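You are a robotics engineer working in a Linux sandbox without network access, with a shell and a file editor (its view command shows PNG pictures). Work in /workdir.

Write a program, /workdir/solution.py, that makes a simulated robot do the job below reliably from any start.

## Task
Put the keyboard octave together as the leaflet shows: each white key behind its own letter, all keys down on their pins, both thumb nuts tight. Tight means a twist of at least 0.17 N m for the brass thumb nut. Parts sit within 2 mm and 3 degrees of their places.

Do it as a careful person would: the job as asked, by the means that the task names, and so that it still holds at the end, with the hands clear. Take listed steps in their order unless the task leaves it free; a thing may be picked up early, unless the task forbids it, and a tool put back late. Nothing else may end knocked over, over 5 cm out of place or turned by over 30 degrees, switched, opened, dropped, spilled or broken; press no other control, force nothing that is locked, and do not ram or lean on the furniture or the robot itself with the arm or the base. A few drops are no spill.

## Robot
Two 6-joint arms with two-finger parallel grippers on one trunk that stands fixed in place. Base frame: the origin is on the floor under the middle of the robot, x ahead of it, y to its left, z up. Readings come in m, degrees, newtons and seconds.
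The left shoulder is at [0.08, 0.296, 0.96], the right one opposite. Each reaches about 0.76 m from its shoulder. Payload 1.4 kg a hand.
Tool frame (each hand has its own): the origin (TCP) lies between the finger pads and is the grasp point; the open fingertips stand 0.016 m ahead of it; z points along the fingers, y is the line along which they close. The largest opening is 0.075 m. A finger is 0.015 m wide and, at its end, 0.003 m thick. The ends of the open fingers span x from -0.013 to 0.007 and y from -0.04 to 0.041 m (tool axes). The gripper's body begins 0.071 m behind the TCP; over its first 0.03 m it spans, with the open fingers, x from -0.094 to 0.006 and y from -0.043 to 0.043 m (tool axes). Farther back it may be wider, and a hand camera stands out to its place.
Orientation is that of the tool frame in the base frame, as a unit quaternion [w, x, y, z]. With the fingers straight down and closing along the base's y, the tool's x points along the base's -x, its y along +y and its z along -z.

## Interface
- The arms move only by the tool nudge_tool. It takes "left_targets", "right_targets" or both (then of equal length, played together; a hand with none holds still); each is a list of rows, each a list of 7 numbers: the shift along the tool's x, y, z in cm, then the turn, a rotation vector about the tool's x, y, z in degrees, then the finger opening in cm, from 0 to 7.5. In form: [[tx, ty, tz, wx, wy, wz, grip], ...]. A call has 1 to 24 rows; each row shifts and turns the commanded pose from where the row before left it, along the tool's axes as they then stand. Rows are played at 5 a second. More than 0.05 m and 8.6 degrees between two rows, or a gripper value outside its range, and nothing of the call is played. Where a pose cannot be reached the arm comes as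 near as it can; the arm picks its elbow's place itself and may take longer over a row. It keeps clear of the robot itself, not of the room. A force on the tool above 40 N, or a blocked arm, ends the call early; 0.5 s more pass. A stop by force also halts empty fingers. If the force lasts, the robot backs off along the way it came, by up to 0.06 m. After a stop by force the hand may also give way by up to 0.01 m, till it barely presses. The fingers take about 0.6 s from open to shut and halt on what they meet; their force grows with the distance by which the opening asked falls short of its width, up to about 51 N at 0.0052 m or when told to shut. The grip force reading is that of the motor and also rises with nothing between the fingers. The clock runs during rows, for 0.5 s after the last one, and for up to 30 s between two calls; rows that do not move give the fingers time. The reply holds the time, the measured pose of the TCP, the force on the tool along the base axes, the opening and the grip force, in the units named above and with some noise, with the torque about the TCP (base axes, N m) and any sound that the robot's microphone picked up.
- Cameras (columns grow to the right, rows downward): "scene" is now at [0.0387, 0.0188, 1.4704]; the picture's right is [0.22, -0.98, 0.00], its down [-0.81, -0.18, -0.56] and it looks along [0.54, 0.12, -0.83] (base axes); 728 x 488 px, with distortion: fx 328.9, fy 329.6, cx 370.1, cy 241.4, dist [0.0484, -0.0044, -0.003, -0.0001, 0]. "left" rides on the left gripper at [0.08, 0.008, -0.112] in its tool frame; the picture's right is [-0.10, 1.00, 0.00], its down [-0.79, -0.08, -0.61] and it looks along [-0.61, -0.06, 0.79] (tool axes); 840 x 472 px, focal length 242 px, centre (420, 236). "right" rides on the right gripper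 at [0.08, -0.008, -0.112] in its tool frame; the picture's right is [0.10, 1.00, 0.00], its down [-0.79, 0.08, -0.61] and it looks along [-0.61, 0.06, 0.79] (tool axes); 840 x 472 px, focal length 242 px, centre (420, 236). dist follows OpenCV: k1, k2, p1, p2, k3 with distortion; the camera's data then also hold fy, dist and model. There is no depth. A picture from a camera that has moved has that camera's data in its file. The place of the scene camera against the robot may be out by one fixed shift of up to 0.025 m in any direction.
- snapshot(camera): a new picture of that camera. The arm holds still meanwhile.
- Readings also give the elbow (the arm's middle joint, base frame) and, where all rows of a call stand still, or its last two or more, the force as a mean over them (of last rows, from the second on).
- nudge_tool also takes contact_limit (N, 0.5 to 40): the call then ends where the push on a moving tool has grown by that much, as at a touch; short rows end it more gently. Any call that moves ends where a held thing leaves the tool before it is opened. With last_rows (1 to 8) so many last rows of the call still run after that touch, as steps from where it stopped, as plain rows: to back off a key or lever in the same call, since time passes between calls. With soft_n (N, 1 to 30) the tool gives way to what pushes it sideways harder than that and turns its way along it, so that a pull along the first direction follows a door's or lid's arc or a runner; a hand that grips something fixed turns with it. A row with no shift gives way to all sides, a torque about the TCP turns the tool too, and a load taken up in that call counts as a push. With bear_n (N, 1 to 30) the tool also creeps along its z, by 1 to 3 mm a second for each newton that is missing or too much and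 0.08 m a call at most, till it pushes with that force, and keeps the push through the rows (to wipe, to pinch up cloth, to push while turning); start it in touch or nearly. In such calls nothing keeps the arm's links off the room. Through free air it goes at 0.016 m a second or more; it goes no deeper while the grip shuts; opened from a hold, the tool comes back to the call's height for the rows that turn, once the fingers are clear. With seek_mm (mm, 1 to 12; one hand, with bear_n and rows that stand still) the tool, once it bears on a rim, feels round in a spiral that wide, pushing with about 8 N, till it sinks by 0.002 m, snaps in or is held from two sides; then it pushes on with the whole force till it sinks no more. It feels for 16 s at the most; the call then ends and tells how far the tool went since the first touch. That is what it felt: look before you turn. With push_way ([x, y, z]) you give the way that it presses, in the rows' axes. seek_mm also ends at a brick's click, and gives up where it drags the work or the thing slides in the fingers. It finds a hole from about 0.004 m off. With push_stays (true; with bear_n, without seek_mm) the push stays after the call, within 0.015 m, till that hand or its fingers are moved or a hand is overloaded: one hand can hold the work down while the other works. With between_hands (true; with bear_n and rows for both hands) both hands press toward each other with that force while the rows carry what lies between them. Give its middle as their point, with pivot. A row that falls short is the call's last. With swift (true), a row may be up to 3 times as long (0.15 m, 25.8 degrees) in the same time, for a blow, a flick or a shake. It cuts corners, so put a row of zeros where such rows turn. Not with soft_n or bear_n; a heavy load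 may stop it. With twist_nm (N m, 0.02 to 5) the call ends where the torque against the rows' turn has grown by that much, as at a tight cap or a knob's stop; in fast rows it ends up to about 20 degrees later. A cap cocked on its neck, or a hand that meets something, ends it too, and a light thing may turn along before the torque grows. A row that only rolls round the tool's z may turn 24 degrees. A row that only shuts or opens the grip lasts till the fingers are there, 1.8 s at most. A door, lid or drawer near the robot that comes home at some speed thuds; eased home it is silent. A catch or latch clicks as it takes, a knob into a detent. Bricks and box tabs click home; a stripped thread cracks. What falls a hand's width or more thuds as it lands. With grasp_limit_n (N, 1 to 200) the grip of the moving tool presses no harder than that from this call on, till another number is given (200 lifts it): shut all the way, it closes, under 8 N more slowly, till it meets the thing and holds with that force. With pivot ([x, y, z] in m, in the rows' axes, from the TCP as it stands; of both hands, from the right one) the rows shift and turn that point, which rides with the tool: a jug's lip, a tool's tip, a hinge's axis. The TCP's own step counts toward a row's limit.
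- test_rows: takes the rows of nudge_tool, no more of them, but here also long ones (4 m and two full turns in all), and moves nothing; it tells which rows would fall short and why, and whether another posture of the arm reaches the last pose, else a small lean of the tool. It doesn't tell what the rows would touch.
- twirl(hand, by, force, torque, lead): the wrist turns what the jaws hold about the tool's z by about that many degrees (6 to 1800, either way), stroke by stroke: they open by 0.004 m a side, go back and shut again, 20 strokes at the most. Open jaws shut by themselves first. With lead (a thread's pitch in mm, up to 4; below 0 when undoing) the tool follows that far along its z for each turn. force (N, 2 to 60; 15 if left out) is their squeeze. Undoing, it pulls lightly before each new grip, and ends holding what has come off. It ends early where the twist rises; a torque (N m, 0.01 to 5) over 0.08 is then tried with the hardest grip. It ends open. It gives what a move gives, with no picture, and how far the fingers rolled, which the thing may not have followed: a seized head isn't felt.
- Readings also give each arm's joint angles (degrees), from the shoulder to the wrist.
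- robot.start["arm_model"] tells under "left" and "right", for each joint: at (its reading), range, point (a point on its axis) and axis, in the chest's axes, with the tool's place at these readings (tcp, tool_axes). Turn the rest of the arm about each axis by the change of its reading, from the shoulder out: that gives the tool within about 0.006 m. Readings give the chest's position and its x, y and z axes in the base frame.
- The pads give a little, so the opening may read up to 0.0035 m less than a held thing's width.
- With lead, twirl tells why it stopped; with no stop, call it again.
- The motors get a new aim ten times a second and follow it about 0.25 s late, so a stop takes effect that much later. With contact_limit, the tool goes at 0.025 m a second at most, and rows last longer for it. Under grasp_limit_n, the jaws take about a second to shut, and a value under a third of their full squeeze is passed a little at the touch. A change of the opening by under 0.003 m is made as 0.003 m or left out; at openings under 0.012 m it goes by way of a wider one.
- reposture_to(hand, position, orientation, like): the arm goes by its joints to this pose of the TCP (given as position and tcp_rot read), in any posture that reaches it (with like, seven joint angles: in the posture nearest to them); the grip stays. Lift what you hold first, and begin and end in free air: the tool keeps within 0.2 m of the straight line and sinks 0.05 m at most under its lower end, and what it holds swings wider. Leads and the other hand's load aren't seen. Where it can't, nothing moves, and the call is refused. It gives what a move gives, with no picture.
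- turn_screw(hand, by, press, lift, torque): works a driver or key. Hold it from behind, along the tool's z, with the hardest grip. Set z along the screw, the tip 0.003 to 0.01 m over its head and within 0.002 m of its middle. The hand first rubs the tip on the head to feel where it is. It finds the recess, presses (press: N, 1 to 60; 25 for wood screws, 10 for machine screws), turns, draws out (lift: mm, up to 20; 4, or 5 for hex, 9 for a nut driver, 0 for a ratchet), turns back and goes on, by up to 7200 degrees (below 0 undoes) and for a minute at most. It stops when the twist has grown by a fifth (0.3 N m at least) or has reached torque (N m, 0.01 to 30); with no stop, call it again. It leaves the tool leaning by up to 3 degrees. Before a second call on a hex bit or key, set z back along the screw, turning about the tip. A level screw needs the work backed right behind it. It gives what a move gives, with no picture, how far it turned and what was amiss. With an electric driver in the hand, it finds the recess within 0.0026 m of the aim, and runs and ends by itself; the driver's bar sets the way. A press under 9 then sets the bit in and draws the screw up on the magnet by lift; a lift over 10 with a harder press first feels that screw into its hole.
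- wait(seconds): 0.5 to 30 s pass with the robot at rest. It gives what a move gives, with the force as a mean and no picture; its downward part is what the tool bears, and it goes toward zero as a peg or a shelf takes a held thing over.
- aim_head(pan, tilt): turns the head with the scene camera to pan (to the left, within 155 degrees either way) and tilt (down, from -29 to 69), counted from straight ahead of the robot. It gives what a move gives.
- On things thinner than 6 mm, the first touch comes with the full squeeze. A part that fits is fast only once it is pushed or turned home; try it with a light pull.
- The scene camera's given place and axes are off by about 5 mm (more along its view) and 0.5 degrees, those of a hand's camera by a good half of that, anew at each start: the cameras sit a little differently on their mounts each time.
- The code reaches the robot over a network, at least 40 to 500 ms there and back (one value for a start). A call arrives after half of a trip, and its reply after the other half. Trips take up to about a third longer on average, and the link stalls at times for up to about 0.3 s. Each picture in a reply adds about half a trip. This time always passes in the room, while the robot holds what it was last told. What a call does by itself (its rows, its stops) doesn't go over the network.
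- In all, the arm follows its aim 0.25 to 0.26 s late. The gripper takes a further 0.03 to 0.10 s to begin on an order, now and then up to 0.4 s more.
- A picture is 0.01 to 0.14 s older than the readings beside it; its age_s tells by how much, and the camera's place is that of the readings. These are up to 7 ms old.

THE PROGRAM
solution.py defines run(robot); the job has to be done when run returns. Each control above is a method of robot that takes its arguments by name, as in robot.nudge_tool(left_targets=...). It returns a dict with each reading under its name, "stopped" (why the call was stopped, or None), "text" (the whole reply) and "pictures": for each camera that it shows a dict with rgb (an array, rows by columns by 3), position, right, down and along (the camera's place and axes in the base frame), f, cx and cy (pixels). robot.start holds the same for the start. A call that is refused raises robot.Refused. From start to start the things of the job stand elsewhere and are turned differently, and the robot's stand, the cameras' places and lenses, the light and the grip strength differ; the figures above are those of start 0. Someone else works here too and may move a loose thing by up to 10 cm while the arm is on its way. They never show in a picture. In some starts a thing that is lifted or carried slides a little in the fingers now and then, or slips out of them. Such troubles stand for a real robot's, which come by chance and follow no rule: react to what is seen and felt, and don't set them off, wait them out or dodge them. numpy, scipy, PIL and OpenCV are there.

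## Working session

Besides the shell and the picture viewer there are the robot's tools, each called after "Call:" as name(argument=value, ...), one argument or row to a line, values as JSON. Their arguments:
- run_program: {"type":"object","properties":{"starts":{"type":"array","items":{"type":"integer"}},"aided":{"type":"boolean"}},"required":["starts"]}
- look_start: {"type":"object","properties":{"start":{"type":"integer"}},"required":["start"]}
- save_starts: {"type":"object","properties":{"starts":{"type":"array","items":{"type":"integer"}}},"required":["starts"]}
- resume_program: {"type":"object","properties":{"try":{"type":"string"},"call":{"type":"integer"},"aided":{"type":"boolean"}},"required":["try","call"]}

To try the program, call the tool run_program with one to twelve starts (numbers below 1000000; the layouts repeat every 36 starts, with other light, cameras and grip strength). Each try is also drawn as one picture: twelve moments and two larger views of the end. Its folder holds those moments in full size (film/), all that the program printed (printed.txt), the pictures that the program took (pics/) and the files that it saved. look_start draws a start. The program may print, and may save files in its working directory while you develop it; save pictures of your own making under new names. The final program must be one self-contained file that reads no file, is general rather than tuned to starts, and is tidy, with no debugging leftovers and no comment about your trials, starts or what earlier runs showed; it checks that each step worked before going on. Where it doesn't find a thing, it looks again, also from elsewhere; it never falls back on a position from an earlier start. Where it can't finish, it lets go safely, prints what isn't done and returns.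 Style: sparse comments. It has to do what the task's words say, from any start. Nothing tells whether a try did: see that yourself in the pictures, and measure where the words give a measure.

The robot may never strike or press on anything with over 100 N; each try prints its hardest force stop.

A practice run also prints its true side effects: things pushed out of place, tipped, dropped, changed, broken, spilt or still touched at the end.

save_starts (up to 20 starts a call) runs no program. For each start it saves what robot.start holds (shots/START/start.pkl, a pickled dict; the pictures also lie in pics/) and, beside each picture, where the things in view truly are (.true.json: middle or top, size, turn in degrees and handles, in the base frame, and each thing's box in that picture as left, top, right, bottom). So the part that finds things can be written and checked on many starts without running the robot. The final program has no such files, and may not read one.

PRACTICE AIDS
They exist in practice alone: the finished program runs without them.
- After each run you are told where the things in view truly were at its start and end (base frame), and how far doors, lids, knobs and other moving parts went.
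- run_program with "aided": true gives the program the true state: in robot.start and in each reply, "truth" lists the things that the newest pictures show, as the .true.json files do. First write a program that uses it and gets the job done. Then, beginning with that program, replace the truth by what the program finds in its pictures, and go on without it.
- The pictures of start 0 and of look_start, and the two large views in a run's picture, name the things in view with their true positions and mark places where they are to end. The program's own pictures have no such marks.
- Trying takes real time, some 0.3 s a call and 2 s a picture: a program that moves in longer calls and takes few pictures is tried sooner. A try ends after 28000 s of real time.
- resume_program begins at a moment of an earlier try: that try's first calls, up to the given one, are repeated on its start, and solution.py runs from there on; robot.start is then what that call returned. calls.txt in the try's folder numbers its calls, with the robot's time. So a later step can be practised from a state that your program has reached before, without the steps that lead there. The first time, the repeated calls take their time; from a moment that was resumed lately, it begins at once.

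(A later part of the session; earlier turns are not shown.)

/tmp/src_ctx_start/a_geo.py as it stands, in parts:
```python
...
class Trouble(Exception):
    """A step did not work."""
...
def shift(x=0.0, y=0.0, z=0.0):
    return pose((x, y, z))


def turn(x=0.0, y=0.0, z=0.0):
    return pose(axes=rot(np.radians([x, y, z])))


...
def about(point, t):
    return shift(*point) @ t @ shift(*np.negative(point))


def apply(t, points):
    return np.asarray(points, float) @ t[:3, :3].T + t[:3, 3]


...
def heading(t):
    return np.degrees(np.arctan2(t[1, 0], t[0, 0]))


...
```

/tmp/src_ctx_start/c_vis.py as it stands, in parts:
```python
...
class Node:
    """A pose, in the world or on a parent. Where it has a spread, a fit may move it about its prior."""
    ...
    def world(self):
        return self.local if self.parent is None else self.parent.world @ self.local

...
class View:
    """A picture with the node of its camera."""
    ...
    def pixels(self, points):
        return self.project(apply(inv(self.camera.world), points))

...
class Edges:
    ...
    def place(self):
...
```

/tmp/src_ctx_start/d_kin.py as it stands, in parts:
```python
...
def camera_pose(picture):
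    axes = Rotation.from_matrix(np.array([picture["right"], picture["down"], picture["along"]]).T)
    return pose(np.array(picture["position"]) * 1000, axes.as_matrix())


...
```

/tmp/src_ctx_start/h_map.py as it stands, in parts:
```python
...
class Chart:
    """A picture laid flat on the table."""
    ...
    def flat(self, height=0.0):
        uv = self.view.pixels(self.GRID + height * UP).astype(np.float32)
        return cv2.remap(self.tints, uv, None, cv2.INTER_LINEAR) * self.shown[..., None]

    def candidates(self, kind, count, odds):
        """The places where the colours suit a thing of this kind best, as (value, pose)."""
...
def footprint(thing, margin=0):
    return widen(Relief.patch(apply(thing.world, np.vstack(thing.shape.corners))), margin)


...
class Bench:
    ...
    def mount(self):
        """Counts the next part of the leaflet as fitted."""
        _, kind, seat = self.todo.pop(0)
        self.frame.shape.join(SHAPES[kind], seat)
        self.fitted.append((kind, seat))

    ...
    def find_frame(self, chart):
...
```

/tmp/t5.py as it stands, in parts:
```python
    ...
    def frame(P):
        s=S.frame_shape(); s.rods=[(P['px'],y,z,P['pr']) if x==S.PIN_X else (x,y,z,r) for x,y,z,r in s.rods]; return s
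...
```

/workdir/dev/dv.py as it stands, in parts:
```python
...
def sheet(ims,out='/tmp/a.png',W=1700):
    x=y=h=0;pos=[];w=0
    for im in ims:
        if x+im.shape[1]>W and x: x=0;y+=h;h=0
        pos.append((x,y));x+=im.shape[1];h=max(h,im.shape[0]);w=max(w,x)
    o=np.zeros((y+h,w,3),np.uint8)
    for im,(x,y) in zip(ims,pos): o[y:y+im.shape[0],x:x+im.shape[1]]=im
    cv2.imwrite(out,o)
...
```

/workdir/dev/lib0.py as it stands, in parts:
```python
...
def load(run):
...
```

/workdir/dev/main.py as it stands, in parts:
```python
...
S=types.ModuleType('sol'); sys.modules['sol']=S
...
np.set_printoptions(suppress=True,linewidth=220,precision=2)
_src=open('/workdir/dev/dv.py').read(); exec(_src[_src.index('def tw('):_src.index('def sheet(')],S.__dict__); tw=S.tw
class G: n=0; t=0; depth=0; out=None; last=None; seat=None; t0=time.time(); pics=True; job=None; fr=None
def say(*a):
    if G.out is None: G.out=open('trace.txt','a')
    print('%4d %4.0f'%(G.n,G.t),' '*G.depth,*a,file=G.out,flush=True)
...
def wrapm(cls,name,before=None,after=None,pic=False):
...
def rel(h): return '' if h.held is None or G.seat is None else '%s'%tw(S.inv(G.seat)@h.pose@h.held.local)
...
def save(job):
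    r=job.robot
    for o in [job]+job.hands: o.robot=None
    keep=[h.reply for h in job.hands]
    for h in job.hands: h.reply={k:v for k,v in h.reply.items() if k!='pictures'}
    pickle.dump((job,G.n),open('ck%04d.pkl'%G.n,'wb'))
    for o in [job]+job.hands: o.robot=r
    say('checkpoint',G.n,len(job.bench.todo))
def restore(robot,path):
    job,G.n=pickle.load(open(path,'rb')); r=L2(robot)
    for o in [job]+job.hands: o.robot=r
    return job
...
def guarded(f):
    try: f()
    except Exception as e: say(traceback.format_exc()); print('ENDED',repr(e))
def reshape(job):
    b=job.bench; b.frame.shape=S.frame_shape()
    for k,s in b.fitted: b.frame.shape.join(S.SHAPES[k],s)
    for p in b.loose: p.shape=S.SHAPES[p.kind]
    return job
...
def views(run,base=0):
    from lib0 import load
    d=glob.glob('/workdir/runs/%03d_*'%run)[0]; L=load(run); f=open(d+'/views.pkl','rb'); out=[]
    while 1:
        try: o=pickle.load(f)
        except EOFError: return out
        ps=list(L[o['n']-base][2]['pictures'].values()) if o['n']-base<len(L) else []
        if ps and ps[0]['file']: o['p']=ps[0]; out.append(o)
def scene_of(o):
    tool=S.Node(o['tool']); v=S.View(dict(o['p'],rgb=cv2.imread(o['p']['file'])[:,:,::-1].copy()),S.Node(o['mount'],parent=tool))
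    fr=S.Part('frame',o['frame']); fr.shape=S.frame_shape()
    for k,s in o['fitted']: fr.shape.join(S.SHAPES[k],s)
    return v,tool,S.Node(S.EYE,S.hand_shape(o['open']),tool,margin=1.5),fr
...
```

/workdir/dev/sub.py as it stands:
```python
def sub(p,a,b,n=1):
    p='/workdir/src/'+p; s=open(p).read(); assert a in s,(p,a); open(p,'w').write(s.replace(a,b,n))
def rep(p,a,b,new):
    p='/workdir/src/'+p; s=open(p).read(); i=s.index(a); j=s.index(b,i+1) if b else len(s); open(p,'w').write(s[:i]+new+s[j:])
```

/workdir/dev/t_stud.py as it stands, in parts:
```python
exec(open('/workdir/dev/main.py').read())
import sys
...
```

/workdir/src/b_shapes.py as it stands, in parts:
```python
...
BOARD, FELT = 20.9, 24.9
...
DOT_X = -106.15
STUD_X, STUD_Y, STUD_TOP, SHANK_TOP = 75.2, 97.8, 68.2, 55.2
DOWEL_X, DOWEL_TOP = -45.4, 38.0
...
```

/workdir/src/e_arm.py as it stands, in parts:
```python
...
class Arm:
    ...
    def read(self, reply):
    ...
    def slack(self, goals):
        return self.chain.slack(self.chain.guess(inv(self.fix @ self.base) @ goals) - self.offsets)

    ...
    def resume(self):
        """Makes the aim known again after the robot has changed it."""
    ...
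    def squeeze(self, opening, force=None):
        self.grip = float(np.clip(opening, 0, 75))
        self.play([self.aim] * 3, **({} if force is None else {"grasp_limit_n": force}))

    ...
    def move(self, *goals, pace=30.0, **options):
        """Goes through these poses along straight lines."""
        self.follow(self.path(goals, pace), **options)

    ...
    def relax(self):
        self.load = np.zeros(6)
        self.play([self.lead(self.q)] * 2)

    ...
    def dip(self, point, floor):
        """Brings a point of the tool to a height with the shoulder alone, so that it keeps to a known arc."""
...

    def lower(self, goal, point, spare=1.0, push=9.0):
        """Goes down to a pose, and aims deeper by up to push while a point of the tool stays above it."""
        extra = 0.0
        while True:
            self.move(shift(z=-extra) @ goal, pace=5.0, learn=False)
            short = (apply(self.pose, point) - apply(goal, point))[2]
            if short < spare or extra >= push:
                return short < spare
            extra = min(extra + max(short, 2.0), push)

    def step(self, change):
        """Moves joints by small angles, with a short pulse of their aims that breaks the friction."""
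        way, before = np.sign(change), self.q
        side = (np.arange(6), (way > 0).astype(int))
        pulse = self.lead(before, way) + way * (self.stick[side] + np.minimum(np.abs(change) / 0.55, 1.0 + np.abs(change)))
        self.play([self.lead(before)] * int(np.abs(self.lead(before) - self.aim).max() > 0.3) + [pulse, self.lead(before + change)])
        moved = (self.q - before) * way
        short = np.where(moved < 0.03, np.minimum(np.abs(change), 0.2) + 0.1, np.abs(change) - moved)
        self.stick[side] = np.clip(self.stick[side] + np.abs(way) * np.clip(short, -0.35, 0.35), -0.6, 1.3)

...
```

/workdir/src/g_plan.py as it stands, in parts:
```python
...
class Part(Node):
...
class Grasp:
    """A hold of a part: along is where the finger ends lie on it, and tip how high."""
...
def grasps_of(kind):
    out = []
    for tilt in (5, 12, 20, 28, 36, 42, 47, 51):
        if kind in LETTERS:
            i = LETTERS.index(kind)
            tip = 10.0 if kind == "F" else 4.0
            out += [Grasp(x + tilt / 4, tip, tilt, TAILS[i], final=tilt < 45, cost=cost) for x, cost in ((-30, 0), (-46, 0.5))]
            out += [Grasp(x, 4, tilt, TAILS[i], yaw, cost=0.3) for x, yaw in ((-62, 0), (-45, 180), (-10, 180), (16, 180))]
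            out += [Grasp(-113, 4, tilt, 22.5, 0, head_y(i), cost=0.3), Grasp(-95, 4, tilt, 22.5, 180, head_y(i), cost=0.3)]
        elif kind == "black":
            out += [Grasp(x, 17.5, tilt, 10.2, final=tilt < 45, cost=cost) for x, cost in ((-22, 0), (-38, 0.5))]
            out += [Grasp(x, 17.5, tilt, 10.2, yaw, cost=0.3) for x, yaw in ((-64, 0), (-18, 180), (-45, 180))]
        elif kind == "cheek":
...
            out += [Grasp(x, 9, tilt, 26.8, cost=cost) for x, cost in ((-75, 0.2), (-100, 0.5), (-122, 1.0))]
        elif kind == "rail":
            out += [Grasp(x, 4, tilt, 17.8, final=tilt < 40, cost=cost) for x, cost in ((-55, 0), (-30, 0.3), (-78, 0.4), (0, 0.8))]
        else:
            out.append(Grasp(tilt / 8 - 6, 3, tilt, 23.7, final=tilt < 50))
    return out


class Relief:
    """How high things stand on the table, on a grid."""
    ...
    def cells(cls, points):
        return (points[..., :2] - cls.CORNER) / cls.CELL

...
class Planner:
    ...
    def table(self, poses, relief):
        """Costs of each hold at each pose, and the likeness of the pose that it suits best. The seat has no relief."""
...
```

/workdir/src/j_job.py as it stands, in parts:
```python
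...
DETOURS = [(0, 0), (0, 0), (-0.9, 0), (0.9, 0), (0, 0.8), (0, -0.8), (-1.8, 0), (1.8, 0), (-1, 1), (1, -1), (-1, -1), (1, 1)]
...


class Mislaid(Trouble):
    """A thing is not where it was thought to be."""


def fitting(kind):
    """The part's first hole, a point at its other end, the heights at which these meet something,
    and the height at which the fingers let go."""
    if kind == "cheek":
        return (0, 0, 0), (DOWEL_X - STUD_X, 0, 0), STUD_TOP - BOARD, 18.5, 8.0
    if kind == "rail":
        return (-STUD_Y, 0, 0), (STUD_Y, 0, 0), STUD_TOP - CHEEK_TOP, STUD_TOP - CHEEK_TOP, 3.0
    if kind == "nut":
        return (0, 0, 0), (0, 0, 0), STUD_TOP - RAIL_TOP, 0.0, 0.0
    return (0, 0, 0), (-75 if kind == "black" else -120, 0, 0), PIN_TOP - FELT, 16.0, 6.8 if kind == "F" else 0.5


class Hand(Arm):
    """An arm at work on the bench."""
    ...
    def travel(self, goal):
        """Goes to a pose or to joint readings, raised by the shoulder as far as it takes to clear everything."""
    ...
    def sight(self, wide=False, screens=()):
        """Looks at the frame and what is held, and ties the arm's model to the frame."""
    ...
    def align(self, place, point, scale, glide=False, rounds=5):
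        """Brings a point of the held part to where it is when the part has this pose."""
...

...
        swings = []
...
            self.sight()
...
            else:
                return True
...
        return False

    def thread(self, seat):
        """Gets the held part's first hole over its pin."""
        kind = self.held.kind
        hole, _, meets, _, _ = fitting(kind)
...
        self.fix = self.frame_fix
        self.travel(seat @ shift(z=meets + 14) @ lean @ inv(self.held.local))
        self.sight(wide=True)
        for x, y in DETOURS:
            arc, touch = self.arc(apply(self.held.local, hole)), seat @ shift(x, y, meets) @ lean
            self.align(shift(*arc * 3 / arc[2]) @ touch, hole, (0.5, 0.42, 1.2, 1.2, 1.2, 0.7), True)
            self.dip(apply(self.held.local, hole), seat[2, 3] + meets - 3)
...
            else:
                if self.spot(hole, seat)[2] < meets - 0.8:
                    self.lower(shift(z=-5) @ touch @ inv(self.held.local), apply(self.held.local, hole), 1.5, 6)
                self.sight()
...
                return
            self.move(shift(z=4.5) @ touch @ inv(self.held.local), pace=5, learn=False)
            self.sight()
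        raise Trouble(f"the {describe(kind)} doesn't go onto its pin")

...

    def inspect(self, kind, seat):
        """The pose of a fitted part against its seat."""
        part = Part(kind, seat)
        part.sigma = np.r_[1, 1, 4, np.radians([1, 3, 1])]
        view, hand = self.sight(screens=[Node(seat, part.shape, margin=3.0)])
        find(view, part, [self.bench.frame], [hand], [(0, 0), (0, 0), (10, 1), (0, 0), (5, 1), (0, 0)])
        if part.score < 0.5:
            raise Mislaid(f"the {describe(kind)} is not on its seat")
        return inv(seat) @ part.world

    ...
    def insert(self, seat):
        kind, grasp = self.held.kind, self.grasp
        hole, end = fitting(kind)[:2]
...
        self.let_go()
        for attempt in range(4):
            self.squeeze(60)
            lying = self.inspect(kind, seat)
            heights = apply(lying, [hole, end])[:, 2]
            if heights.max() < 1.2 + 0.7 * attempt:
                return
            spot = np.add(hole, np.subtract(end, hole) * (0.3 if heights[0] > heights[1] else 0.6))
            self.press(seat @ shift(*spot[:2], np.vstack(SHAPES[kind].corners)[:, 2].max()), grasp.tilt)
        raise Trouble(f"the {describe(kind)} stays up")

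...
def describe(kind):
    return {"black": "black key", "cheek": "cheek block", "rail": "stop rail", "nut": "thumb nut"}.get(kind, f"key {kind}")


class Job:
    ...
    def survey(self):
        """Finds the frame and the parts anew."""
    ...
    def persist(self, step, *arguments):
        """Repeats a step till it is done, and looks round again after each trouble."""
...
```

View /tmp/a.png

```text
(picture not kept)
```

```bash
cd /workdir && python3 - <<'E'
exec(open('dev/sub.py').read())
sub('g_plan.py',"out += [Grasp(x, 13, tilt, 26.8, final=tilt < 45, cost=cost) for x, cost in ((-7, 0),)]","out += [Grasp(x + 0.45 * tilt, 13, tilt, 26.8, final=tilt < 45, cost=cost) for x, cost in ((-46, 0), (-62, 0.6))]")
sub('g_plan.py',"((-40, 0.2), (-70, 0.2), (-100, 0.5), (-122, 1.0))]","((-75, 0.2), (-100, 0.5), (-122, 1.0))]")
sub('b_shapes.py',"75.2, 97.8, 68.0, 55.2","75.2, 97.8, 68.2, 55.2")
rep('e_arm.py','    def lower(self','    def step(self','''    def lower(self, goal, point, spare=1.0, push=9.0):
        """Goes down to a pose, and aims deeper by up to push while a point of the tool stays above it."""
        extra = 0.0
        while True:
            self.move(shift(z=-extra) @ goal, pace=5.0, learn=False)
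            short = (apply(self.pose, point) - apply(goal, point))[2]
            if short < spare or extra >= push:
                return short < spare
            extra = min(extra + max(short, 2.0), push)

''')
rep('j_job.py','    def thread(self','    def inspect(self','''    def work_down(self, place, hole, end=None):
        """Lowers the held part to a pose, and sweeps it about under a light push while one of its holes catches."""
        swings = []
        for angle, size in SWEEPS:
            goal = place @ inv(self.held.local)
            self.move(goal, *[swing @ goal for swing in swings], pace=2.5, learn=False)
            self.sight()
            if self.spot(hole, place)[2] > 2.8:
                swing = shift(*turn(z=angle)[:3, 0] * size)
            elif end is not None and self.spot(end, place)[2] > 2.8:
                swing = shift(*place[:3, 0] * (angle % 90 - 15) / 15) @ about(apply(place, hole), turn(z=size / 3))
            else:
                return True
            swings = [swing, inv(swing), EYE]
        return False

    def thread(self, seat):
        """Gets the held part's first hole over its pin."""
        kind = self.held.kind
        hole, _, meets, _, _ = fitting(kind)
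        lean = about(hole, turn(y=-3.0 * (kind == "rail")))
        self.fix = self.frame_fix
        self.travel(seat @ shift(z=meets + 14) @ lean @ inv(self.held.local))
        self.sight(wide=True)
        for x, y in DETOURS:
            arc, touch = self.arc(apply(self.held.local, hole)), seat @ shift(x, y, meets) @ lean
            self.align(shift(*arc * 3 / arc[2]) @ touch, hole, (0.5, 0.42, 1.2, 1.2, 1.2, 0.7), True)
            self.dip(apply(self.held.local, hole), seat[2, 3] + meets - 3)
            if kind in ("cheek", "rail"):
                self.work_down(shift(z=-5) @ touch, hole)
            else:
                if self.spot(hole, seat)[2] < meets - 0.8:
                    self.lower(shift(z=-5) @ touch @ inv(self.held.local), apply(self.held.local, hole), 1.5, 6)
                self.sight()
            spot = self.spot(hole, seat)
            if spot[2] < meets - 2.5 and np.abs(spot[:2]).max() < 4:
                return
            self.move(shift(z=4.5) @ touch @ inv(self.held.local), pace=5, learn=False)
            self.sight()
        raise Trouble(f"the {describe(kind)} doesn't go onto its pin")

    def seat(self, seat):
        """Turns the threaded part about its pin till it is in line, and lowers it."""
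        kind = self.held.kind
        hole, end, _, meets, rest = fitting(kind)
        length, ledge = end[0] - hole[0], SHANK_TOP - (inv(self.bench.frame.world) @ seat)[2, 3]
        lean = shift(z=-8) @ about(hole, turn(y=-2.4)) if kind == "rail" else EYE
        for side in (0, 0, 0.7, -0.7, 1.4, -1.4):
            if kind == "cheek" and self.spot(hole, seat)[2] > ledge - 2.5 and not self.work_down(seat @ shift(z=ledge - 5), hole):
                continue
            x, y, _ = np.clip(self.spot(hole, seat), -1.2, 1.2) * (kind != "rail")
            lined = seat @ shift(x, y) @ about(hole, turn(z=np.degrees((side - y) / length)))
            if self.spot(end, seat)[2] > meets - 2.5 or kind not in ("cheek", "rail"):
                self.align(lined @ shift(z=meets + 2.5) @ lean, hole, (1.6, 1.0, 1.5, 1.3, 1.0, np.degrees(0.5 / abs(length))), rounds=3)
            if kind in ("cheek", "rail"):
                heights = [meets - 5.5] + [ledge - 5] * (kind == "rail")
                if not all(self.work_down(lined @ shift(z=height), hole, end) for height in heights):
                    continue
            self.lower(lined @ shift(z=rest) @ inv(self.held.local), apply(self.held.local, hole))
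            self.sight()
            if max(self.spot(hole, seat)[2], self.spot(end, seat)[2]) < max(rest + 3, 7.5):
                return
        raise Trouble(f"the {describe(kind)} doesn't go down")

''')
sub('j_job.py','''        self.thread(seat)
        self.seat(seat)
''','''        aimed = seat @ shift(y=OUTWARD * (kind == "cheek") * np.sign((inv(self.bench.frame.world) @ seat)[1, 3]))
        self.thread(aimed)
        self.seat(aimed)
''')
sub('j_job.py','''

class Mislaid''','''SWEEPS = [(90, 6), (0, 6), (60, 8), (120, 8), (90, 8)]
OUTWARD = 0.7  # mm by which a stud lies farther out than it seems when only the keys beside it show


class Mislaid''')
sub('j_job.py',"STUD_TOP - BOARD, 20.0, 8.0","STUD_TOP - BOARD, 18.5, 8.0")
s=open('dev/main.py').read().replace("wrapm(S.Arm,'sweep',None,lambda h,r,g,a,*k:'%d %s'%(a,rel(h)))\n","wrapm(H,'work_down',lambda h,p,*a:'%.1f'%(S.inv(G.seat)@p)[2,3],lambda h,r,*a:r)\n")
open('dev/main.py','w').write(s)
E
cat > solution.py <<'E'
exec(open('/workdir/dev/main.py').read())
def run(robot):
    job=reshape(restore(robot,'/workdir/runs/018_start0/ck0535.pkl')); G.limit=535+260
    def work():
        while job.bench.todo[0][1]!='nut': job.persist(job.fit_next)
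    guarded(work)
E
cat > dev/t_miss.py <<'E'
exec(open('/workdir/dev/main.py').read())
import json
job,_=pickle.load(open('/workdir/runs/020_start0/ck0815.pkl','rb')); b=job.bench
from lib0 import load
L=load(20); p=[r[2]['pictures']['scene'] for r in L if 'scene' in r[2].get('pictures',{}) and r[2]['pictures']['scene']['file'] and '881' in r[2]['pictures']['scene']['file']][0]
v=S.View(dict(p,rgb=cv2.imread(p['file'])[:,:,::-1].copy()),S.Node(b.head_fix@S.camera_pose(p)))
ch=S.Chart(v); print(b.find_frame(ch))
away=np.linalg.norm(S.Chart.GRID-b.frame.world[:3,3],axis=2); odds=np.exp(-(away/700)**4)*b.table*~S.footprint(b.frame)
for val,pl in ch.candidates('cheek',4,odds): print(val,S.Part('cheek',pl).middle,S.heading(pl))
t=ch.flat(15); c=S.Relief.cells(np.array([386,-110.])).astype(int); print(t[c[0]-14:c[0]+15:2,c[1]]); print(b.table[c[0]-14:c[0]+15:2,c[1]])
E
OMP_NUM_THREADS=1 python3 dev/t_miss.py
```

```text
True
0.3298221516171488 [526. 518. 740.] 175.0
0.2498666854402416 [576. 574. 740.] 90.0
0.24809876978404433 [526. 536. 740.] 20.0
0.1817048870735568 [470. 580. 740.] 90.0
[[-0.69  0.06  0.  ]
 [-0.6   0.02 -0.04]
 [-0.82  0.11  0.05]
 [-1.03  0.22  0.19]
 [-0.61  0.14  0.  ]
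 [-0.11  0.04 -0.16]
 [-0.06  0.05 -0.15]
 [-0.07  0.05 -0.15]
 [-0.09  0.05 -0.15]
 [-0.12  0.05 -0.17]
 [-0.15  0.05 -0.16]
 [-0.16  0.04 -0.11]
 [-0.16  0.03 -0.05]
 [-0.11  0.02 -0.04]
 [-0.06  0.01 -0.05]]
[False False  True  True  True  True  True  True  True  True  True  True  True  True  True]
```

Call:
resume_program(
  try="018_start0",
  call=535,
)

```text
start 0: the program ran to its end; ended at 1170 s after 209 calls; force stops 0; side effects: none; picture: runs/022_start0/film.png
truly, at the start (base frame, m): red dot key middle [0.486, 0.339, 0.748], turned -93.0 degrees; orange dot key middle [0.681, 0.434, 0.748], turned -81.0 degrees; yellow dot key middle [0.511, 0.456, 0.748], turned -101.0 degrees; green dot key middle [0.462, 0.292, 0.748], turned -90.0 degrees; teal dot key middle [0.682, 0.342, 0.748], turned -85.0 degrees; blue dot key middle [0.65, 0.278, 0.748], turned -89.0 degrees; purple dot key middle [0.461, 0.397, 0.748], turned -87.0 degrees; black key middle [0.491, -0.05, 0.754], turned -94.0 degrees; black key middle [0.454, -0.094, 0.754], turned -89.0 degrees; black key middle [0.454, -0.139, 0.754], turned -84.0 degrees; black key middle [0.508, -0.177, 0.754], turned -93.0 degrees; black key middle [0.469, -0.217, 0.754], turned -99.0 degrees; cheek block middle [0.708, -0.191, 0.751], turned 8.0 degrees; cheek block middle [0.564, -0.273, 0.751], turned -80.0 degrees; stop rail middle [0.425, 0.15, 0.746], turned -90.0 degrees; brass thumb nut middle [0.607, -0.151, 0.747], turned -90.0 degrees
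truly, at the end (base frame, m): red dot key middle [0.468, 0.192, 0.773], turned -92.0 degrees; orange dot key middle [0.467, 0.169, 0.773], turned -92.0 degrees; yellow dot key middle [0.466, 0.145, 0.773], turned -92.0 degrees; green dot key middle [0.466, 0.122, 0.773], turned -92.0 degrees; teal dot key middle [0.466, 0.099, 0.773], turned -91.0 degrees; blue dot key middle [0.464, 0.075, 0.773], turned -92.0 degrees; purple dot key middle [0.464, 0.051, 0.773], turned -92.0 degrees; black key middle [0.489, 0.086, 0.779], turned -92.0 degrees; black key middle [0.492, 0.183, 0.779], turned -92.0 degrees; black key middle [0.491, 0.153, 0.779], turned -92.0 degrees; black key middle [0.488, 0.06, 0.779], turned -91.0 degrees; black key middle [0.49, 0.112, 0.779], turned -92.0 degrees; cheek block middle [0.468, 0.024, 0.772], turned 89.0 degrees; cheek block middle [0.474, 0.22, 0.772], turned 89.0 degrees; stop rail middle [0.531, 0.12, 0.788], turned -91.0 degrees; brass thumb nut middle [0.577, -0.179, 0.747], turned -82.0 degrees
Looking again: the right arm can't reach along its way.
ENDED Trouble("the right arm can't reach along its way")
```

```bash
cd /workdir; sed 's/  */ /g; s/\[ /[/g' runs/022_start0/trace.txt | grep -v '^ File\|locate=' | cut -c1-130 | head -130
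```

```text
 535 814 carry cheek(569,-265,10)0.38 right cost 5.2 tilt 20 at [-37. 0. 13.] -> [388. -44. 90.]
 545 829 pick= open 25.8 score 0.91 in hand [-1.26 -0.01 1. -0.02 0.67 0.08]
 545 829 set_down right
 552 843 carry= False real 28
 552 843 carry cheek(387,-103,90)0.00 left cost 0.6 tilt 28 at [-33. 0. 13.] -> None
 565 870 pick= open 26.2 score 0.94 in hand [-2.52 -0.01 3.73 0.01 -1.39 -0.14]
 565 870 thread cheek
 567 875 sight= [-2.17 -0.84 59.28 -0.21 0.43 -0.21] fr 0.87 held 0.99 [-2.99 3.81 -1.11]
 574 882 sight= [1.47 -1.04 49.75 -0.23 0.26 -0.22] fr 0.87 held 0.98 [-2.95 3.84 -1.15]
 578 886 sight= [1. -0.25 50.04 -0.09 0.18 0.01] fr 0.88 held 0.96 [-2.81 3.8 -1.25]
 579 888 dip= True [-1.19 -0.31 43.57 0.04 1. 0.01]
 579 888 work_down 42.3
 581 890 sight= [-0.62 -0.18 44.07 -0.05 0.71 -0.16] fr 0.88 held 0.93 [-3.76 4.25 -0.69]
 581 890 work_down= True
 581 890 seat 
 581 890 work_down 29.3
 583 893 sight= [-0.26 0.3 28.24 -0.05 -0.04 -0.09] fr 0.87 held 0.98 [-3.18 4.01 -1.01]
 583 893 work_down= True
 585 896 sight= [-1.49 0.76 20.32 -0.11 0.23 0.13] fr 0.87 held 0.96 [-3.06 3.9 -1.06]
 585 896 work_down 13.0
 587 899 sight= [-1.57 0.8 12.05 -0.12 0.39 0.09] fr 0.87 held 0.92 [-3.22 3.93 -0.97]
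 587 899 work_down= True
 588 901 lower= True [-1.24 0.7 7.09 -0.05 0.39 0.06]
 589 901 sight= [-1.88 0.47 7.26 -0.07 0.94 -0.01] fr 0.89 held 0.92 [-4.27 4.44 -0.39]
 594 908 sight= fr 0.87
 594 908 inspect= [-0.39 0.12 0.77 -0.14 0.35 0.03] 0.99
 594 908 press left
 601 921 sight= fr 0.90
 601 921 inspect= [-0.13 0.32 0.24 -0.19 0.43 0. ] 0.90
 601 921 carry= True real 123
 601 921 checkpoint 601 4
 603 928 drag right
 616 956 survey= frame [460.18 131.82 -1.41] 0.92 rail(625,-73,29)0.31 cheek(664,-171,129)0.36 nut(609,-144,0)0.29 nut(655,-200,0)
 616 956 drag right
 627 984 survey= frame [460.18 131.81 -1.41] 0.92 rail(625,-73,29)0.29 cheek(643,-174,151)0.34 nut(583,-170,-1)0.30 nut(649,-206,0
 627 984 carry cheek(643,-174,151)0.34 right cost 6.2 tilt 36 at [-75. 0. 9.] -> [452. -62. 75.]
 636 1002 pick= open 26.2 score 0.98 in hand [-0.15 -0.11 -0.19 -0.03 0.42 -0.2 ]
 636 1002 set_down right
 645 1018 carry= False real 202
 645 1018 carry cheek(434,-119,75)0.00 right cost 0.7 tilt 28 at [-33. 0. 13.] -> None
 653 1027 pick= open 25.8 score 0.91 in hand [-0.76 -0.04 0.42 -0.01 -0.25 0. ]
 653 1027 thread cheek
 655 1032 sight= [-2.32 -0.31 63.09 -0.19 0.49 -0.14] fr 0.96 held 1.00 [-1.71 0.69 0.2 ]
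 661 1040 sight= [0.44 -1.04 48.86 -0.32 -0.57 -0.25] fr 0.94 held 1.00 [-1.73 0.78 0.17]
 665 1043 sight= [1.02 0.92 50.13 0.02 -0.68 0.1 ] fr 0.93 held 0.99 [-1.6 0.88 0.01]
 667 1047 dip= True [-0.11 -0.6 44.18 -0.43 -0.21 0.08]
 667 1047 work_down 42.3
 669 1049 sight= [-0.96 1.08 43.65 -0.05 0.04 0.25] fr 0.95 held 0.98 [-1.71 0.87 0.1 ]
 669 1049 work_down= True
 669 1049 seat 
 669 1049 work_down 29.3
 671 1052 sight= [-0.91 0.93 33.92 -0.19 -0.11 0.17] fr 0.94 held 0.99 [-1.64 0.79 0.07]
 673 1056 sight= [-0.71 -0.06 27.61 0. 0.46 0.12] fr 0.93 held 0.96 [-1.5 0.76 -0.02]
 673 1056 work_down= True
 675 1058 sight= [-0.77 -0.2 20.45 0.14 0.05 0.07] fr 0.94 held 0.96 [-1.57 0.73 0.02]
 675 1058 work_down 13.0
 677 1061 sight= [-0.74 -0.07 12.09 0.19 0.01 0.05] fr 0.94 held 0.98 [-1.65 0.78 0.03]
 677 1061 work_down= True
 678 1063 lower= True [-0.93 0.21 8.06 0.09 0.1 0.07]
 679 1063 sight= [-0.77 -0.15 8.48 0.06 0.1 0.04] fr 0.95 held 1.00 [-1.61 0.85 0.02]
 684 1069 sight= fr 0.95
 684 1069 inspect= [-0.2 -0.25 0.89 0.17 0. -0. ] 1.00
 684 1069 carry= True real 276
 684 1069 checkpoint 684 3
 684 1069 carry rail(625,-73,29)0.29 right cost 2.5 tilt 36 at [-78. 0. 4.] -> None
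 694 1083 pick= open 16.7 score 0.90 in hand [0.88 -0.1 0.09 0.08 -0.14 -0.13]
 694 1083 thread rail
 696 1087 sight= [-1.81 0.92 42.42 0.12 -2.29 0.06] fr 0.90 held 0.94 [1.36 -0.02 -0.22]
 701 1094 sight= [-0.02 -0.89 32.33 -0.14 -2.69 -0.17] fr 0.89 held 0.92 [1.48 -0.07 -0.23]
 703 1098 dip= True [-0.55 1.64 27.95 0.25 -2.41 -0.1 ]
 703 1098 work_down 26.0
 705 1100 sight= [-2.01 0.07 26.59 -0.1 -2.52 -0.22] fr 0.88 held 0.96 [0.34 0.26 -0.1 ]
 705 1100 work_down= True
 705 1100 seat 
 708 1102 sight= [-0.46 -0.14 25.98 -0.21 -2.87 -0.15] fr 0.88 held 0.94 [0.85 0.14 -0.16]
 708 1102 work_down 20.4
 710 1105 sight= [-0.83 -0.47 23.25 -0.06 -0.17 0.04] fr 0.88 held 0.97 [1.35 0.1 -0.28]
 712 1111 sight= [-0.2 0.12 23.35 -0.28 -0.02 0.21] fr 0.88 held 0.95 [1.54 0.49 -0.54]
 714 1116 sight= [-1.17 0.27 24.61 0. -0.55 -0.21] fr 0.88 held 0.92 [1.03 1.58 -1.03]
 716 1122 sight= [-0.39 -0.26 23.57 -0.3 -0.14 -0.08] fr 0.87 held 0.96 [1.67 1.46 -1.17]
 718 1127 sight= [-0.42 0.51 18.57 0.32 -0.15 -0.11] fr 0.91 held 0.98 [1.94 1.49 -1.23]
 718 1127 work_down= True
 718 1127 work_down 7.9
 720 1130 sight= [0.53 -0.01 18.2 0.07 -0.51 -0.17] fr 0.91 held 0.91 [2.17 1.71 -1.47]
 722 1135 sight= [0.8 0.16 13.52 -0.43 -1.02 0.1 ] fr 0.89 held 0.90 [2.63 2.54 -2.38]
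 724 1140 sight= [0.56 0.45 10.62 -0.3 -0.02 0.05] fr 0.88 held 1.00 [2.67 2.76 -2.44]
 724 1140 work_down= True
 727 1146 lower= False [3.16 0.74 12.43 -0.57 -1.11 0.26]
 728 1146 sight= [2.39 -0.25 12.85 -0.45 -0.82 -0.06] fr 0.90 held 0.90 [3.22 2.45 -2.14]
 728 1146 work_down 20.4
 730 1149 sight= [0.08 -0.28 21.02 -0.32 -0.23 -0.09] fr 0.91 held 0.92 [2.8 2.56 -2.09]
 730 1149 work_down= True
 730 1149 work_down 7.9
 732 1152 sight= [-0.05 0.34 11.6 -0.22 -0.5 -0. ] fr 0.91 held 0.96 [2.06 3.25 -2.31]
 734 1156 sight= [0.48 0.7 8.52 0.33 -0.61 -0.18] fr 0.89 held 0.96 [2.84 3.75 -2.95]
 734 1156 work_down= True
 736 1160 lower= True [0.53 1.26 0.99 0.1 -0.31 0.16]
 737 1160 sight= [0.19 1.06 0.77 0.06 -0.58 0.29] fr 0.91 held 0.87 [2.92 3.84 -3.24]
 742 1167 sight= fr 0.90
 742 1167 inspect= [-0.07 0.07 0.45 -0.02 -0.5 0.07] 0.96
 742 1167 press right
 743 1169 press RAISED Trouble("the right arm can't reach along its way")
 743 1169 carry RAISED Trouble("the right arm can't reach along its way")
 744 1170 Traceback (most recent call last):
 if step(*arguments):
 ~~~~^^^^^^^^^^^^
 return self.carry(*min(legs, key=lambda item: item[1][0]), seat)
 ~~~~~~~~~~^^^^^^^^^^^^^^^^^^^^^^^^^^^^^^^^^^^^^^^^^^^^^^^
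 hand.insert(seat)
 ~~~~~~~~~~~^^^^^^
 self.press(seat @ shift(*spot[:2], np.vstack(SHAPES[kind].corners)[:, 2].max()), grasp.tilt)
 ~~~~~~~~~~^^^^^^^^^^^^^^^^^^^^^^^^^^^^^^^^^^^^^^^^^^^^^^^^^^^^^^^^^^^^^^^^^^^^^^^^^^^^^^^^^^
 self.move(shift(z=16) @ goal, pace=12)
 ~~~~~~~~~^^^^^^^^^^^^^^^^^^^^^^^^^^^^^
 self.follow(self.path(goals, pace), **options)
 ~~~~~~~~~^^^^^^^^^^^^^
 raise Trouble(f"the {self.name} arm can't reach along its way")
sol.Trouble: the right arm can't reach along its way

During handling of the above exception, another exception occurred:

Traceback (most recent call last):
```

```bash
cd /workdir && python3 - <<'E'
exec(open('dev/sub.py').read())
sub('j_job.py','''                heights = [meets - 5.5] + [ledge - 5] * (kind == "rail")
                if not all(self.work_down(lined @ shift(z=height), hole, end) for height in heights):
''','''                heights = [h for h in [meets - 6] + [ledge - 6.5] * (kind == "rail") if h < self.spot(end, seat)[2] - 2]
                if not all(self.work_down(lined @ shift(z=height), hole, end) for height in heights):
''')
E
cat > solution.py <<'E'
exec(open('/workdir/dev/main.py').read())
def run(robot):
    job=reshape(restore(robot,'/workdir/runs/022_start0/ck0684.pkl')); G.n=742; G.limit=742+200
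    sh=S.shift; b=job.bench
    for h in job.hands: h.read(robot.start)
    h=job.hands[1]; h.parked=False; h.grip=60; h.resume(); b.mount(); job.survey(); save(job)
    def screw(h,seat):
        G.seat=seat; hole=(0,0,0); h.fix=h.frame_fix
        yaws=np.arange(-120,121,5); ok=h.slack(np.array([seat@S.turn(z=a)@sh(z=14)@S.inv(h.held.local) for a in yaws]))>6
        a0,a1=yaws[ok].max()-5,yaws[ok].min(); say('range',a0,a1,S.heading(seat))
        top=seat@S.turn(z=a0)
        h.travel(top@sh(z=28)@S.inv(h.held.local)); h.sight(wide=True)
        arc=h.arc(h.held.local[:3,3]); touch=top@sh(z=13.9)
        h.align(sh(*arc*4/arc[2])@touch,hole,(.5,.42,1.2,1.2,1.2,5),True)
        h.dip(h.held.local[:3,3],seat[2,3]+10); say(h.force,h.moment); h.sight()
        for k in range(3):
            z=h.spot(hole,seat)[2]; loc=h.held.local
            h.move(*[seat@S.turn(z=a)@sh(z=z-3)@S.inv(loc) for a in np.linspace(a0,a1,8)[1:]],pace=30,learn=False); say('turned',rel(h),h.force,h.moment); h.sight()
            z=h.spot(hole,seat)[2]; here=h.pose
            h.move(sh(z=5)@here,pace=3,learn=False); say('pulled',rel(h),h.force); h.sight()
            h.move(here,pace=3,learn=False)
            if h.spot(hole,seat)[2]>z+2.5: say('not engaged')
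            h.relax(); h.squeeze(36); held,h.held=h.held,None
            h.move(*[seat@S.turn(z=a)@sh(z=z)@S.inv(loc) for a in np.linspace(a1,a0,8)[1:]],pace=30,learn=False); h.sight()
            h.squeeze(0); h.held=held; say('regrip',h.opening); h.sight()
        raise SystemExit
    S.Hand.screw=screw
    def work():
        try: job.persist(job.fit_next)
        except SystemExit: pass
    guarded(work)
E
```

```text
(no output)
```

Call:
resume_program(
  try="022_start0",
  call=742,
)

```text
start 0: the program ran to its end; ended at 1529 s after 201 calls; force stops 0; side effects: key nut1 is still touched; picture: runs/023_start0/film.png
truly, at the start (base frame, m): red dot key middle [0.486, 0.339, 0.748], turned -93.0 degrees; orange dot key middle [0.681, 0.434, 0.748], turned -81.0 degrees; yellow dot key middle [0.511, 0.456, 0.748], turned -101.0 degrees; green dot key middle [0.462, 0.292, 0.748], turned -90.0 degrees; teal dot key middle [0.682, 0.342, 0.748], turned -85.0 degrees; blue dot key middle [0.65, 0.278, 0.748], turned -89.0 degrees; purple dot key middle [0.461, 0.397, 0.748], turned -87.0 degrees; black key middle [0.491, -0.05, 0.754], turned -94.0 degrees; black key middle [0.454, -0.094, 0.754], turned -89.0 degrees; black key middle [0.454, -0.139, 0.754], turned -84.0 degrees; black key middle [0.508, -0.177, 0.754], turned -93.0 degrees; black key middle [0.469, -0.217, 0.754], turned -99.0 degrees; cheek block middle [0.708, -0.191, 0.751], turned 8.0 degrees; cheek block middle [0.564, -0.273, 0.751], turned -80.0 degrees; stop rail middle [0.425, 0.15, 0.746], turned -90.0 degrees; brass thumb nut middle [0.607, -0.151, 0.747], turned -90.0 degrees
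truly, at the end (base frame, m): red dot key middle [0.468, 0.192, 0.773], turned -92.0 degrees; orange dot key middle [0.467, 0.169, 0.773], turned -92.0 degrees; yellow dot key middle [0.466, 0.145, 0.773], turned -92.0 degrees; green dot key middle [0.466, 0.122, 0.773], turned -92.0 degrees; teal dot key middle [0.466, 0.099, 0.773], turned -91.0 degrees; blue dot key middle [0.464, 0.075, 0.773], turned -92.0 degrees; purple dot key middle [0.464, 0.051, 0.773], turned -92.0 degrees; black key middle [0.489, 0.086, 0.779], turned -92.0 degrees; black key middle [0.492, 0.183, 0.779], turned -92.0 degrees; black key middle [0.491, 0.153, 0.779], turned -92.0 degrees; black key middle [0.488, 0.06, 0.779], turned -91.0 degrees; black key middle [0.49, 0.112, 0.779], turned -92.0 degrees; cheek block middle [0.468, 0.024, 0.772], turned 89.0 degrees; cheek block middle [0.474, 0.22, 0.772], turned 89.0 degrees; stop rail middle [0.531, 0.12, 0.788], turned -91.0 degrees; brass thumb nut middle [0.533, 0.217, 0.815], turned -70.0 degrees
Looking again: the thumb nut is not between the fingers.
Looking again: the thumb nut is not between the fingers.
Looking again: the thumb nut is not between the fingers.
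ENDED SystemError('call limit')
```

```bash
cd /workdir; sed 's/  */ /g; s/\[ /[/g' runs/023_start0/trace.txt | grep -v '^ File' | cut -c1-150 | head -90
```

```text
 746 1176 survey= frame [460.12 131.87 -1.44] 0.90 nut(582,-171,0)0.35 nut(648,-208,0)0.21 missing []
 746 1176 checkpoint 746 2
 746 1176 carry nut(582,-171,0)0.35 right cost 5.0 tilt 20 at [-4. 0. 3.] -> [404. -40. 40.]
 748 1183 locate= 0.84/50 fix [0.39 0.17 1.94] yaw 20.1
 750 1185 locate= 0.85/53 fix [0.15 0.67 1.57] yaw 20.1
 754 1191 pick= open 22.4 score 0.70 in hand [-1.25 0.09 -0.45 -0.03 0.22 0. ]
 754 1191 set_down right
 761 1203 carry= False real 395
 761 1203 carry nut(402,-40,40)0.00 left cost 0.5 tilt 20 at [-4. 0. 3.] -> None
 766 1219 locate= 0.90/47 fix [7.27 9.5 -2.23] yaw -40.0
 768 1220 locate= 0.78/50 fix [8.69 10.79 -2.7 ] yaw -40.0
 774 1228 pick= open 22.4 score 0.72 in hand [6.34 -0.17 -3.08 0.03 -2.62 0. ]
 774 1228 range 95 -115 -1.4387295416306123
 777 1236 sight= [-0.54 8.61 20.75 3.74 -2.59 95.44] fr 0.91 held 0.75 [13.97 -7.91 -5.99]
 786 1246 sight= [0.23 -0.82 17.73 -0.67 -0.09 94.32] fr 0.89 held 0.78 [13.59 -7.73 -5.71]
 789 1248 sight= [1.15 -0.32 17.75 -1.04 -0.16 95.31] fr 0.91 held 0.80 [13.2 -7.53 -5.46]
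 792 1254 dip= True [-2.08 0.16 9.3 -0.08 0.51 95.33]
 792 1254 [-3.7 1.8 0.1] [0.02 0. 0.02]
 793 1254 sight= [-1.87 -0.03 10.22 -0.39 0.51 95.34] fr 0.91 held 0.96 [12.92 -7.36 -5.22]
 795 1264 turned [-2.05 0.67 6.14 0.05 0.42 -114.65] [0.4 0.5 -1.3] [0.01 0.03 0.03]
 796 1264 sight= [-1.98 1.4 6.83 0.63 0.78 -114.77] fr 0.84 held 0.75 [12.65 -7.26 -5.09]
 797 1267 pulled [-4.22 2.21 7.88 0.26 1.22 -114.75] [-0.1 -0.3 -2.5]
 798 1267 sight= [-3.52 2.17 8.41 0.53 1.11 -115.03] fr 0.88 held 0.84 [12.4 -7.1 -4.97]
 804 1280 sight= fr 0.92
 805 1282 regrip 0.0
 806 1282 sight RAISED Mislaid('the thumb nut is not between the fingers')
 806 1282 carry RAISED Mislaid('the thumb nut is not between the fingers')
 811 1293 survey= frame [460.11 131.89 -1.44] 0.89 nut(648,-208,0)0.21 nut(489,-397,0)0.21 missing []
 811 1293 carry nut(648,-208,0)0.21 right cost 5.3 tilt 28 at [-2. 0. 3.] -> [404. -40. 60.]
 813 1300 locate= 0.79/51 fix [0.7 0.04 2.01] yaw -0.9
 815 1302 locate= 1.00/50 fix [0.62 -0.54 1.58] yaw -0.9
 819 1308 pick= open 22.4 score 0.72 in hand [3.25 0.16 -1.67 -0.05 -0.88 -0. ]
 819 1308 set_down right
 830 1325 carry= False real 503
 830 1325 carry nut(402,-40,60)0.00 left cost 0.5 tilt 20 at [-4. 0. 3.] -> None
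 835 1340 locate= 0.87/50 fix [0.91 5.56 -2.19] yaw -39.9
 837 1342 locate= 0.87/51 fix [2.03 6.5 -2.36] yaw -39.9
 842 1349 pick= open 22.4 score 0.70 in hand [11.32 -0.33 -6.51 0.08 -5.31 0. ]
 842 1349 range 95 -115 -1.4352149294273062
 845 1357 sight= [-1.76 -2.72 28.84 0.59 0. 94.73] fr 0.91 held 0.85 [9.84 -5.32 -5.45]
 850 1362 sight= [1.3 0.17 16.52 -0.83 0.11 96.45] fr 0.90 held 0.78 [9.69 -5.55 -4.52]
 852 1366 dip= True [-2.76 0.53 5.45 0.47 0.93 96.46]
 852 1366 [3.6 -0.2 -0.7] [0. 0.02 0. ]
 853 1366 sight= [-3.29 4.71 2.54 1.48 -0.11 96.44] fr 0.90 held 0.79 [13.72 -8.12 -5.81]
 855 1376 turned [-2.02 1.29 -1.38 -0.18 0.27 -114.61] [4.2 -1.3 0.2] [-0.01 0.05 0.02]
 856 1376 sight= [-2.4 -0.18 -0.24 0.59 0.54 -115.22] fr 0.81 held 0.96 [13.28 -8.06 -5.44]
 857 1379 pulled [-4. -0.28 2.71 0.44 0.74 -115.18] [7. -0.3 -0.2]
 858 1379 sight= [-3.87 -0.19 2.79 -1.4 -0.48 -115.18] fr 0.85 held 0.68 [13.63 -7.75 -7.35]
 864 1393 sight= fr 0.90
 865 1395 regrip 0.0
 866 1395 sight RAISED Mislaid('the thumb nut is not between the fingers')
 866 1395 carry RAISED Mislaid('the thumb nut is not between the fingers')
 871 1405 survey= frame [460.11 131.91 -1.44] 0.89 nut(539,260,0)0.27 nut(489,-397,0)0.19 missing []
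 871 1405 carry nut(539,260,0)0.27 left cost 1.6 tilt 28 at [-2. 0. 3.] -> None
 874 1414 locate= 0.83/49 fix [2.14 1.66 0.21] yaw -80.5
 876 1416 locate= 0.85/47 fix [1.86 2.03 0.19] yaw -80.5
 881 1423 pick= open 22.8 score 0.72 in hand [0.89 0. -0.42 -0.02 -0.32 0. ]
 881 1423 range 90 -110 -1.44071341518756
 884 1432 sight= [1.6 -1.93 34.93 -1.33 -0.1 90.18] fr 0.91 held 0.68 [0.94 -0.52 -0.02]
 890 1439 sight= [1.04 8.12 12.76 1.92 -2.68 89.53] fr 0.89 held 0.79 [8.89 -4.42 -2.58]
 896 1446 sight= [0.39 -0.69 16.97 0.19 -0.17 89.62] fr 0.92 held 0.76 [8.59 -4.31 -2.27]
 897 1448 dip= True [-5.08 0.51 8.24 1.41 0.61 89.68]
 897 1448 [-6.7 1.2 -1.3] [-0.02 -0.02 -0.01]
 898 1448 sight= [-3.99 -0.23 8.86 0.96 0.64 89.64] fr 0.90 held 0.79 [8.15 -4.13 -2.1 ]
 900 1458 turned [-1.41 1.51 4.69 0.12 0.37 -109.49] [-0.5 1. -0.8] [0.02 0.02 0.05]
 901 1458 sight= [-1.5 3.23 4.65 -0.95 -0.15 -109.84] fr 0.84 held 0.79 [7.68 -3.71 -2.8 ]
 902 1461 pulled [-4.96 3.68 4.93 -1.46 0.29 -109.81] [8.4 1.6 1.4]
 903 1461 sight= [-7.46 -2.66 1.3 -3.14 -0.82 -109.82] fr 0.86 held 0.82 [14.18 -6.94 -4.51]
 909 1475 sight= fr 0.90
 910 1478 regrip 0.0
 911 1478 sight RAISED Mislaid('the thumb nut is not between the fingers')
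 911 1478 carry RAISED Mislaid('the thumb nut is not between the fingers')
 916 1488 survey= frame [460.11 131.91 -1.44] 0.90 nut(489,-397,0)0.20 nut(534,302,-1)0.17 missing []
 916 1488 carry nut(534,302,-1)0.17 left cost 0.5 tilt 20 at [-4. 0. 3.] -> None
 918 1494 locate= 0.72/48 fix [-0.35 -0.69 3.92] yaw -1.0
 920 1496 locate= 0.75/48 fix [-0.52 -1.55 3.99] yaw -1.0
 926 1504 pick= open 22.4 score 0.62 in hand [1.14 -0.14 0.71 0.03 4.56 -0. ]
 926 1504 range 90 -110 -1.4380455265319825
 929 1510 sight= [-1.98 -2.08 28.08 0.3 -0.25 89.96] fr 0.88 held 0.67 [0.61 1.18 4.09]
 941 1524 sight= [-1.02 -3.14 15.45 -7.6 6.76 87.75] fr 0.89 held 0.66 [-2.42 2.35 14.46]
 943 1529 carry RAISED SystemError('call limit')
 943 1529 Traceback (most recent call last):
 try: job.persist(job.fit_next)
 ~~~~~~~~~~~^^^^^^^^^^^^^^
 if step(*arguments):
 ~~~~^^^^^^^^^^^^
 return self.carry(*min(legs, key=lambda item: item[1][0]), seat)
 ~~~~~~~~~~^^^^^^^^^^^^^^^^^^^^^^^^^^^^^^^^^^^^^^^^^^^^^^^
 hand.screw(seat)
 ~~~~~~~~~~^^^^^^
```

```bash
cd /workdir && cat > /tmp/crop.py <<'E'
exec(open('/workdir/dev/main.py').read())
exec(open('/workdir/dev/dv.py').read())
import sys
V=views(int(sys.argv[1]),int(sys.argv[2])); ims=[]
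for n in eval(sys.argv[3]):
    o=[o for o in V if o['n']==n][-1]
    im=cv2.imread(o['p']['file'])[::-1,::-1]; v,tool,hand,fr=scene_of(o)
    u,w=(v.size-1-v.pixels(S.apply(o['tool'],[[2,0,int(sys.argv[4])]]))[0]).astype(int); R=int(sys.argv[5])
    c=cv2.resize(im[max(w-R,0):w+R,u-R:u+R],None,fx=180/R,fy=180/R,interpolation=cv2.INTER_CUBIC); cv2.putText(c,str(n),(4,14),0,.5,(255,0,255),1); ims.append(c)
sheet(ims)
E
OMP_NUM_THREADS=1 python3 /tmp/crop.py 23 742 '(750,754,768,774,789,793,804,898)' 22 50
```

```text
(no output)
```

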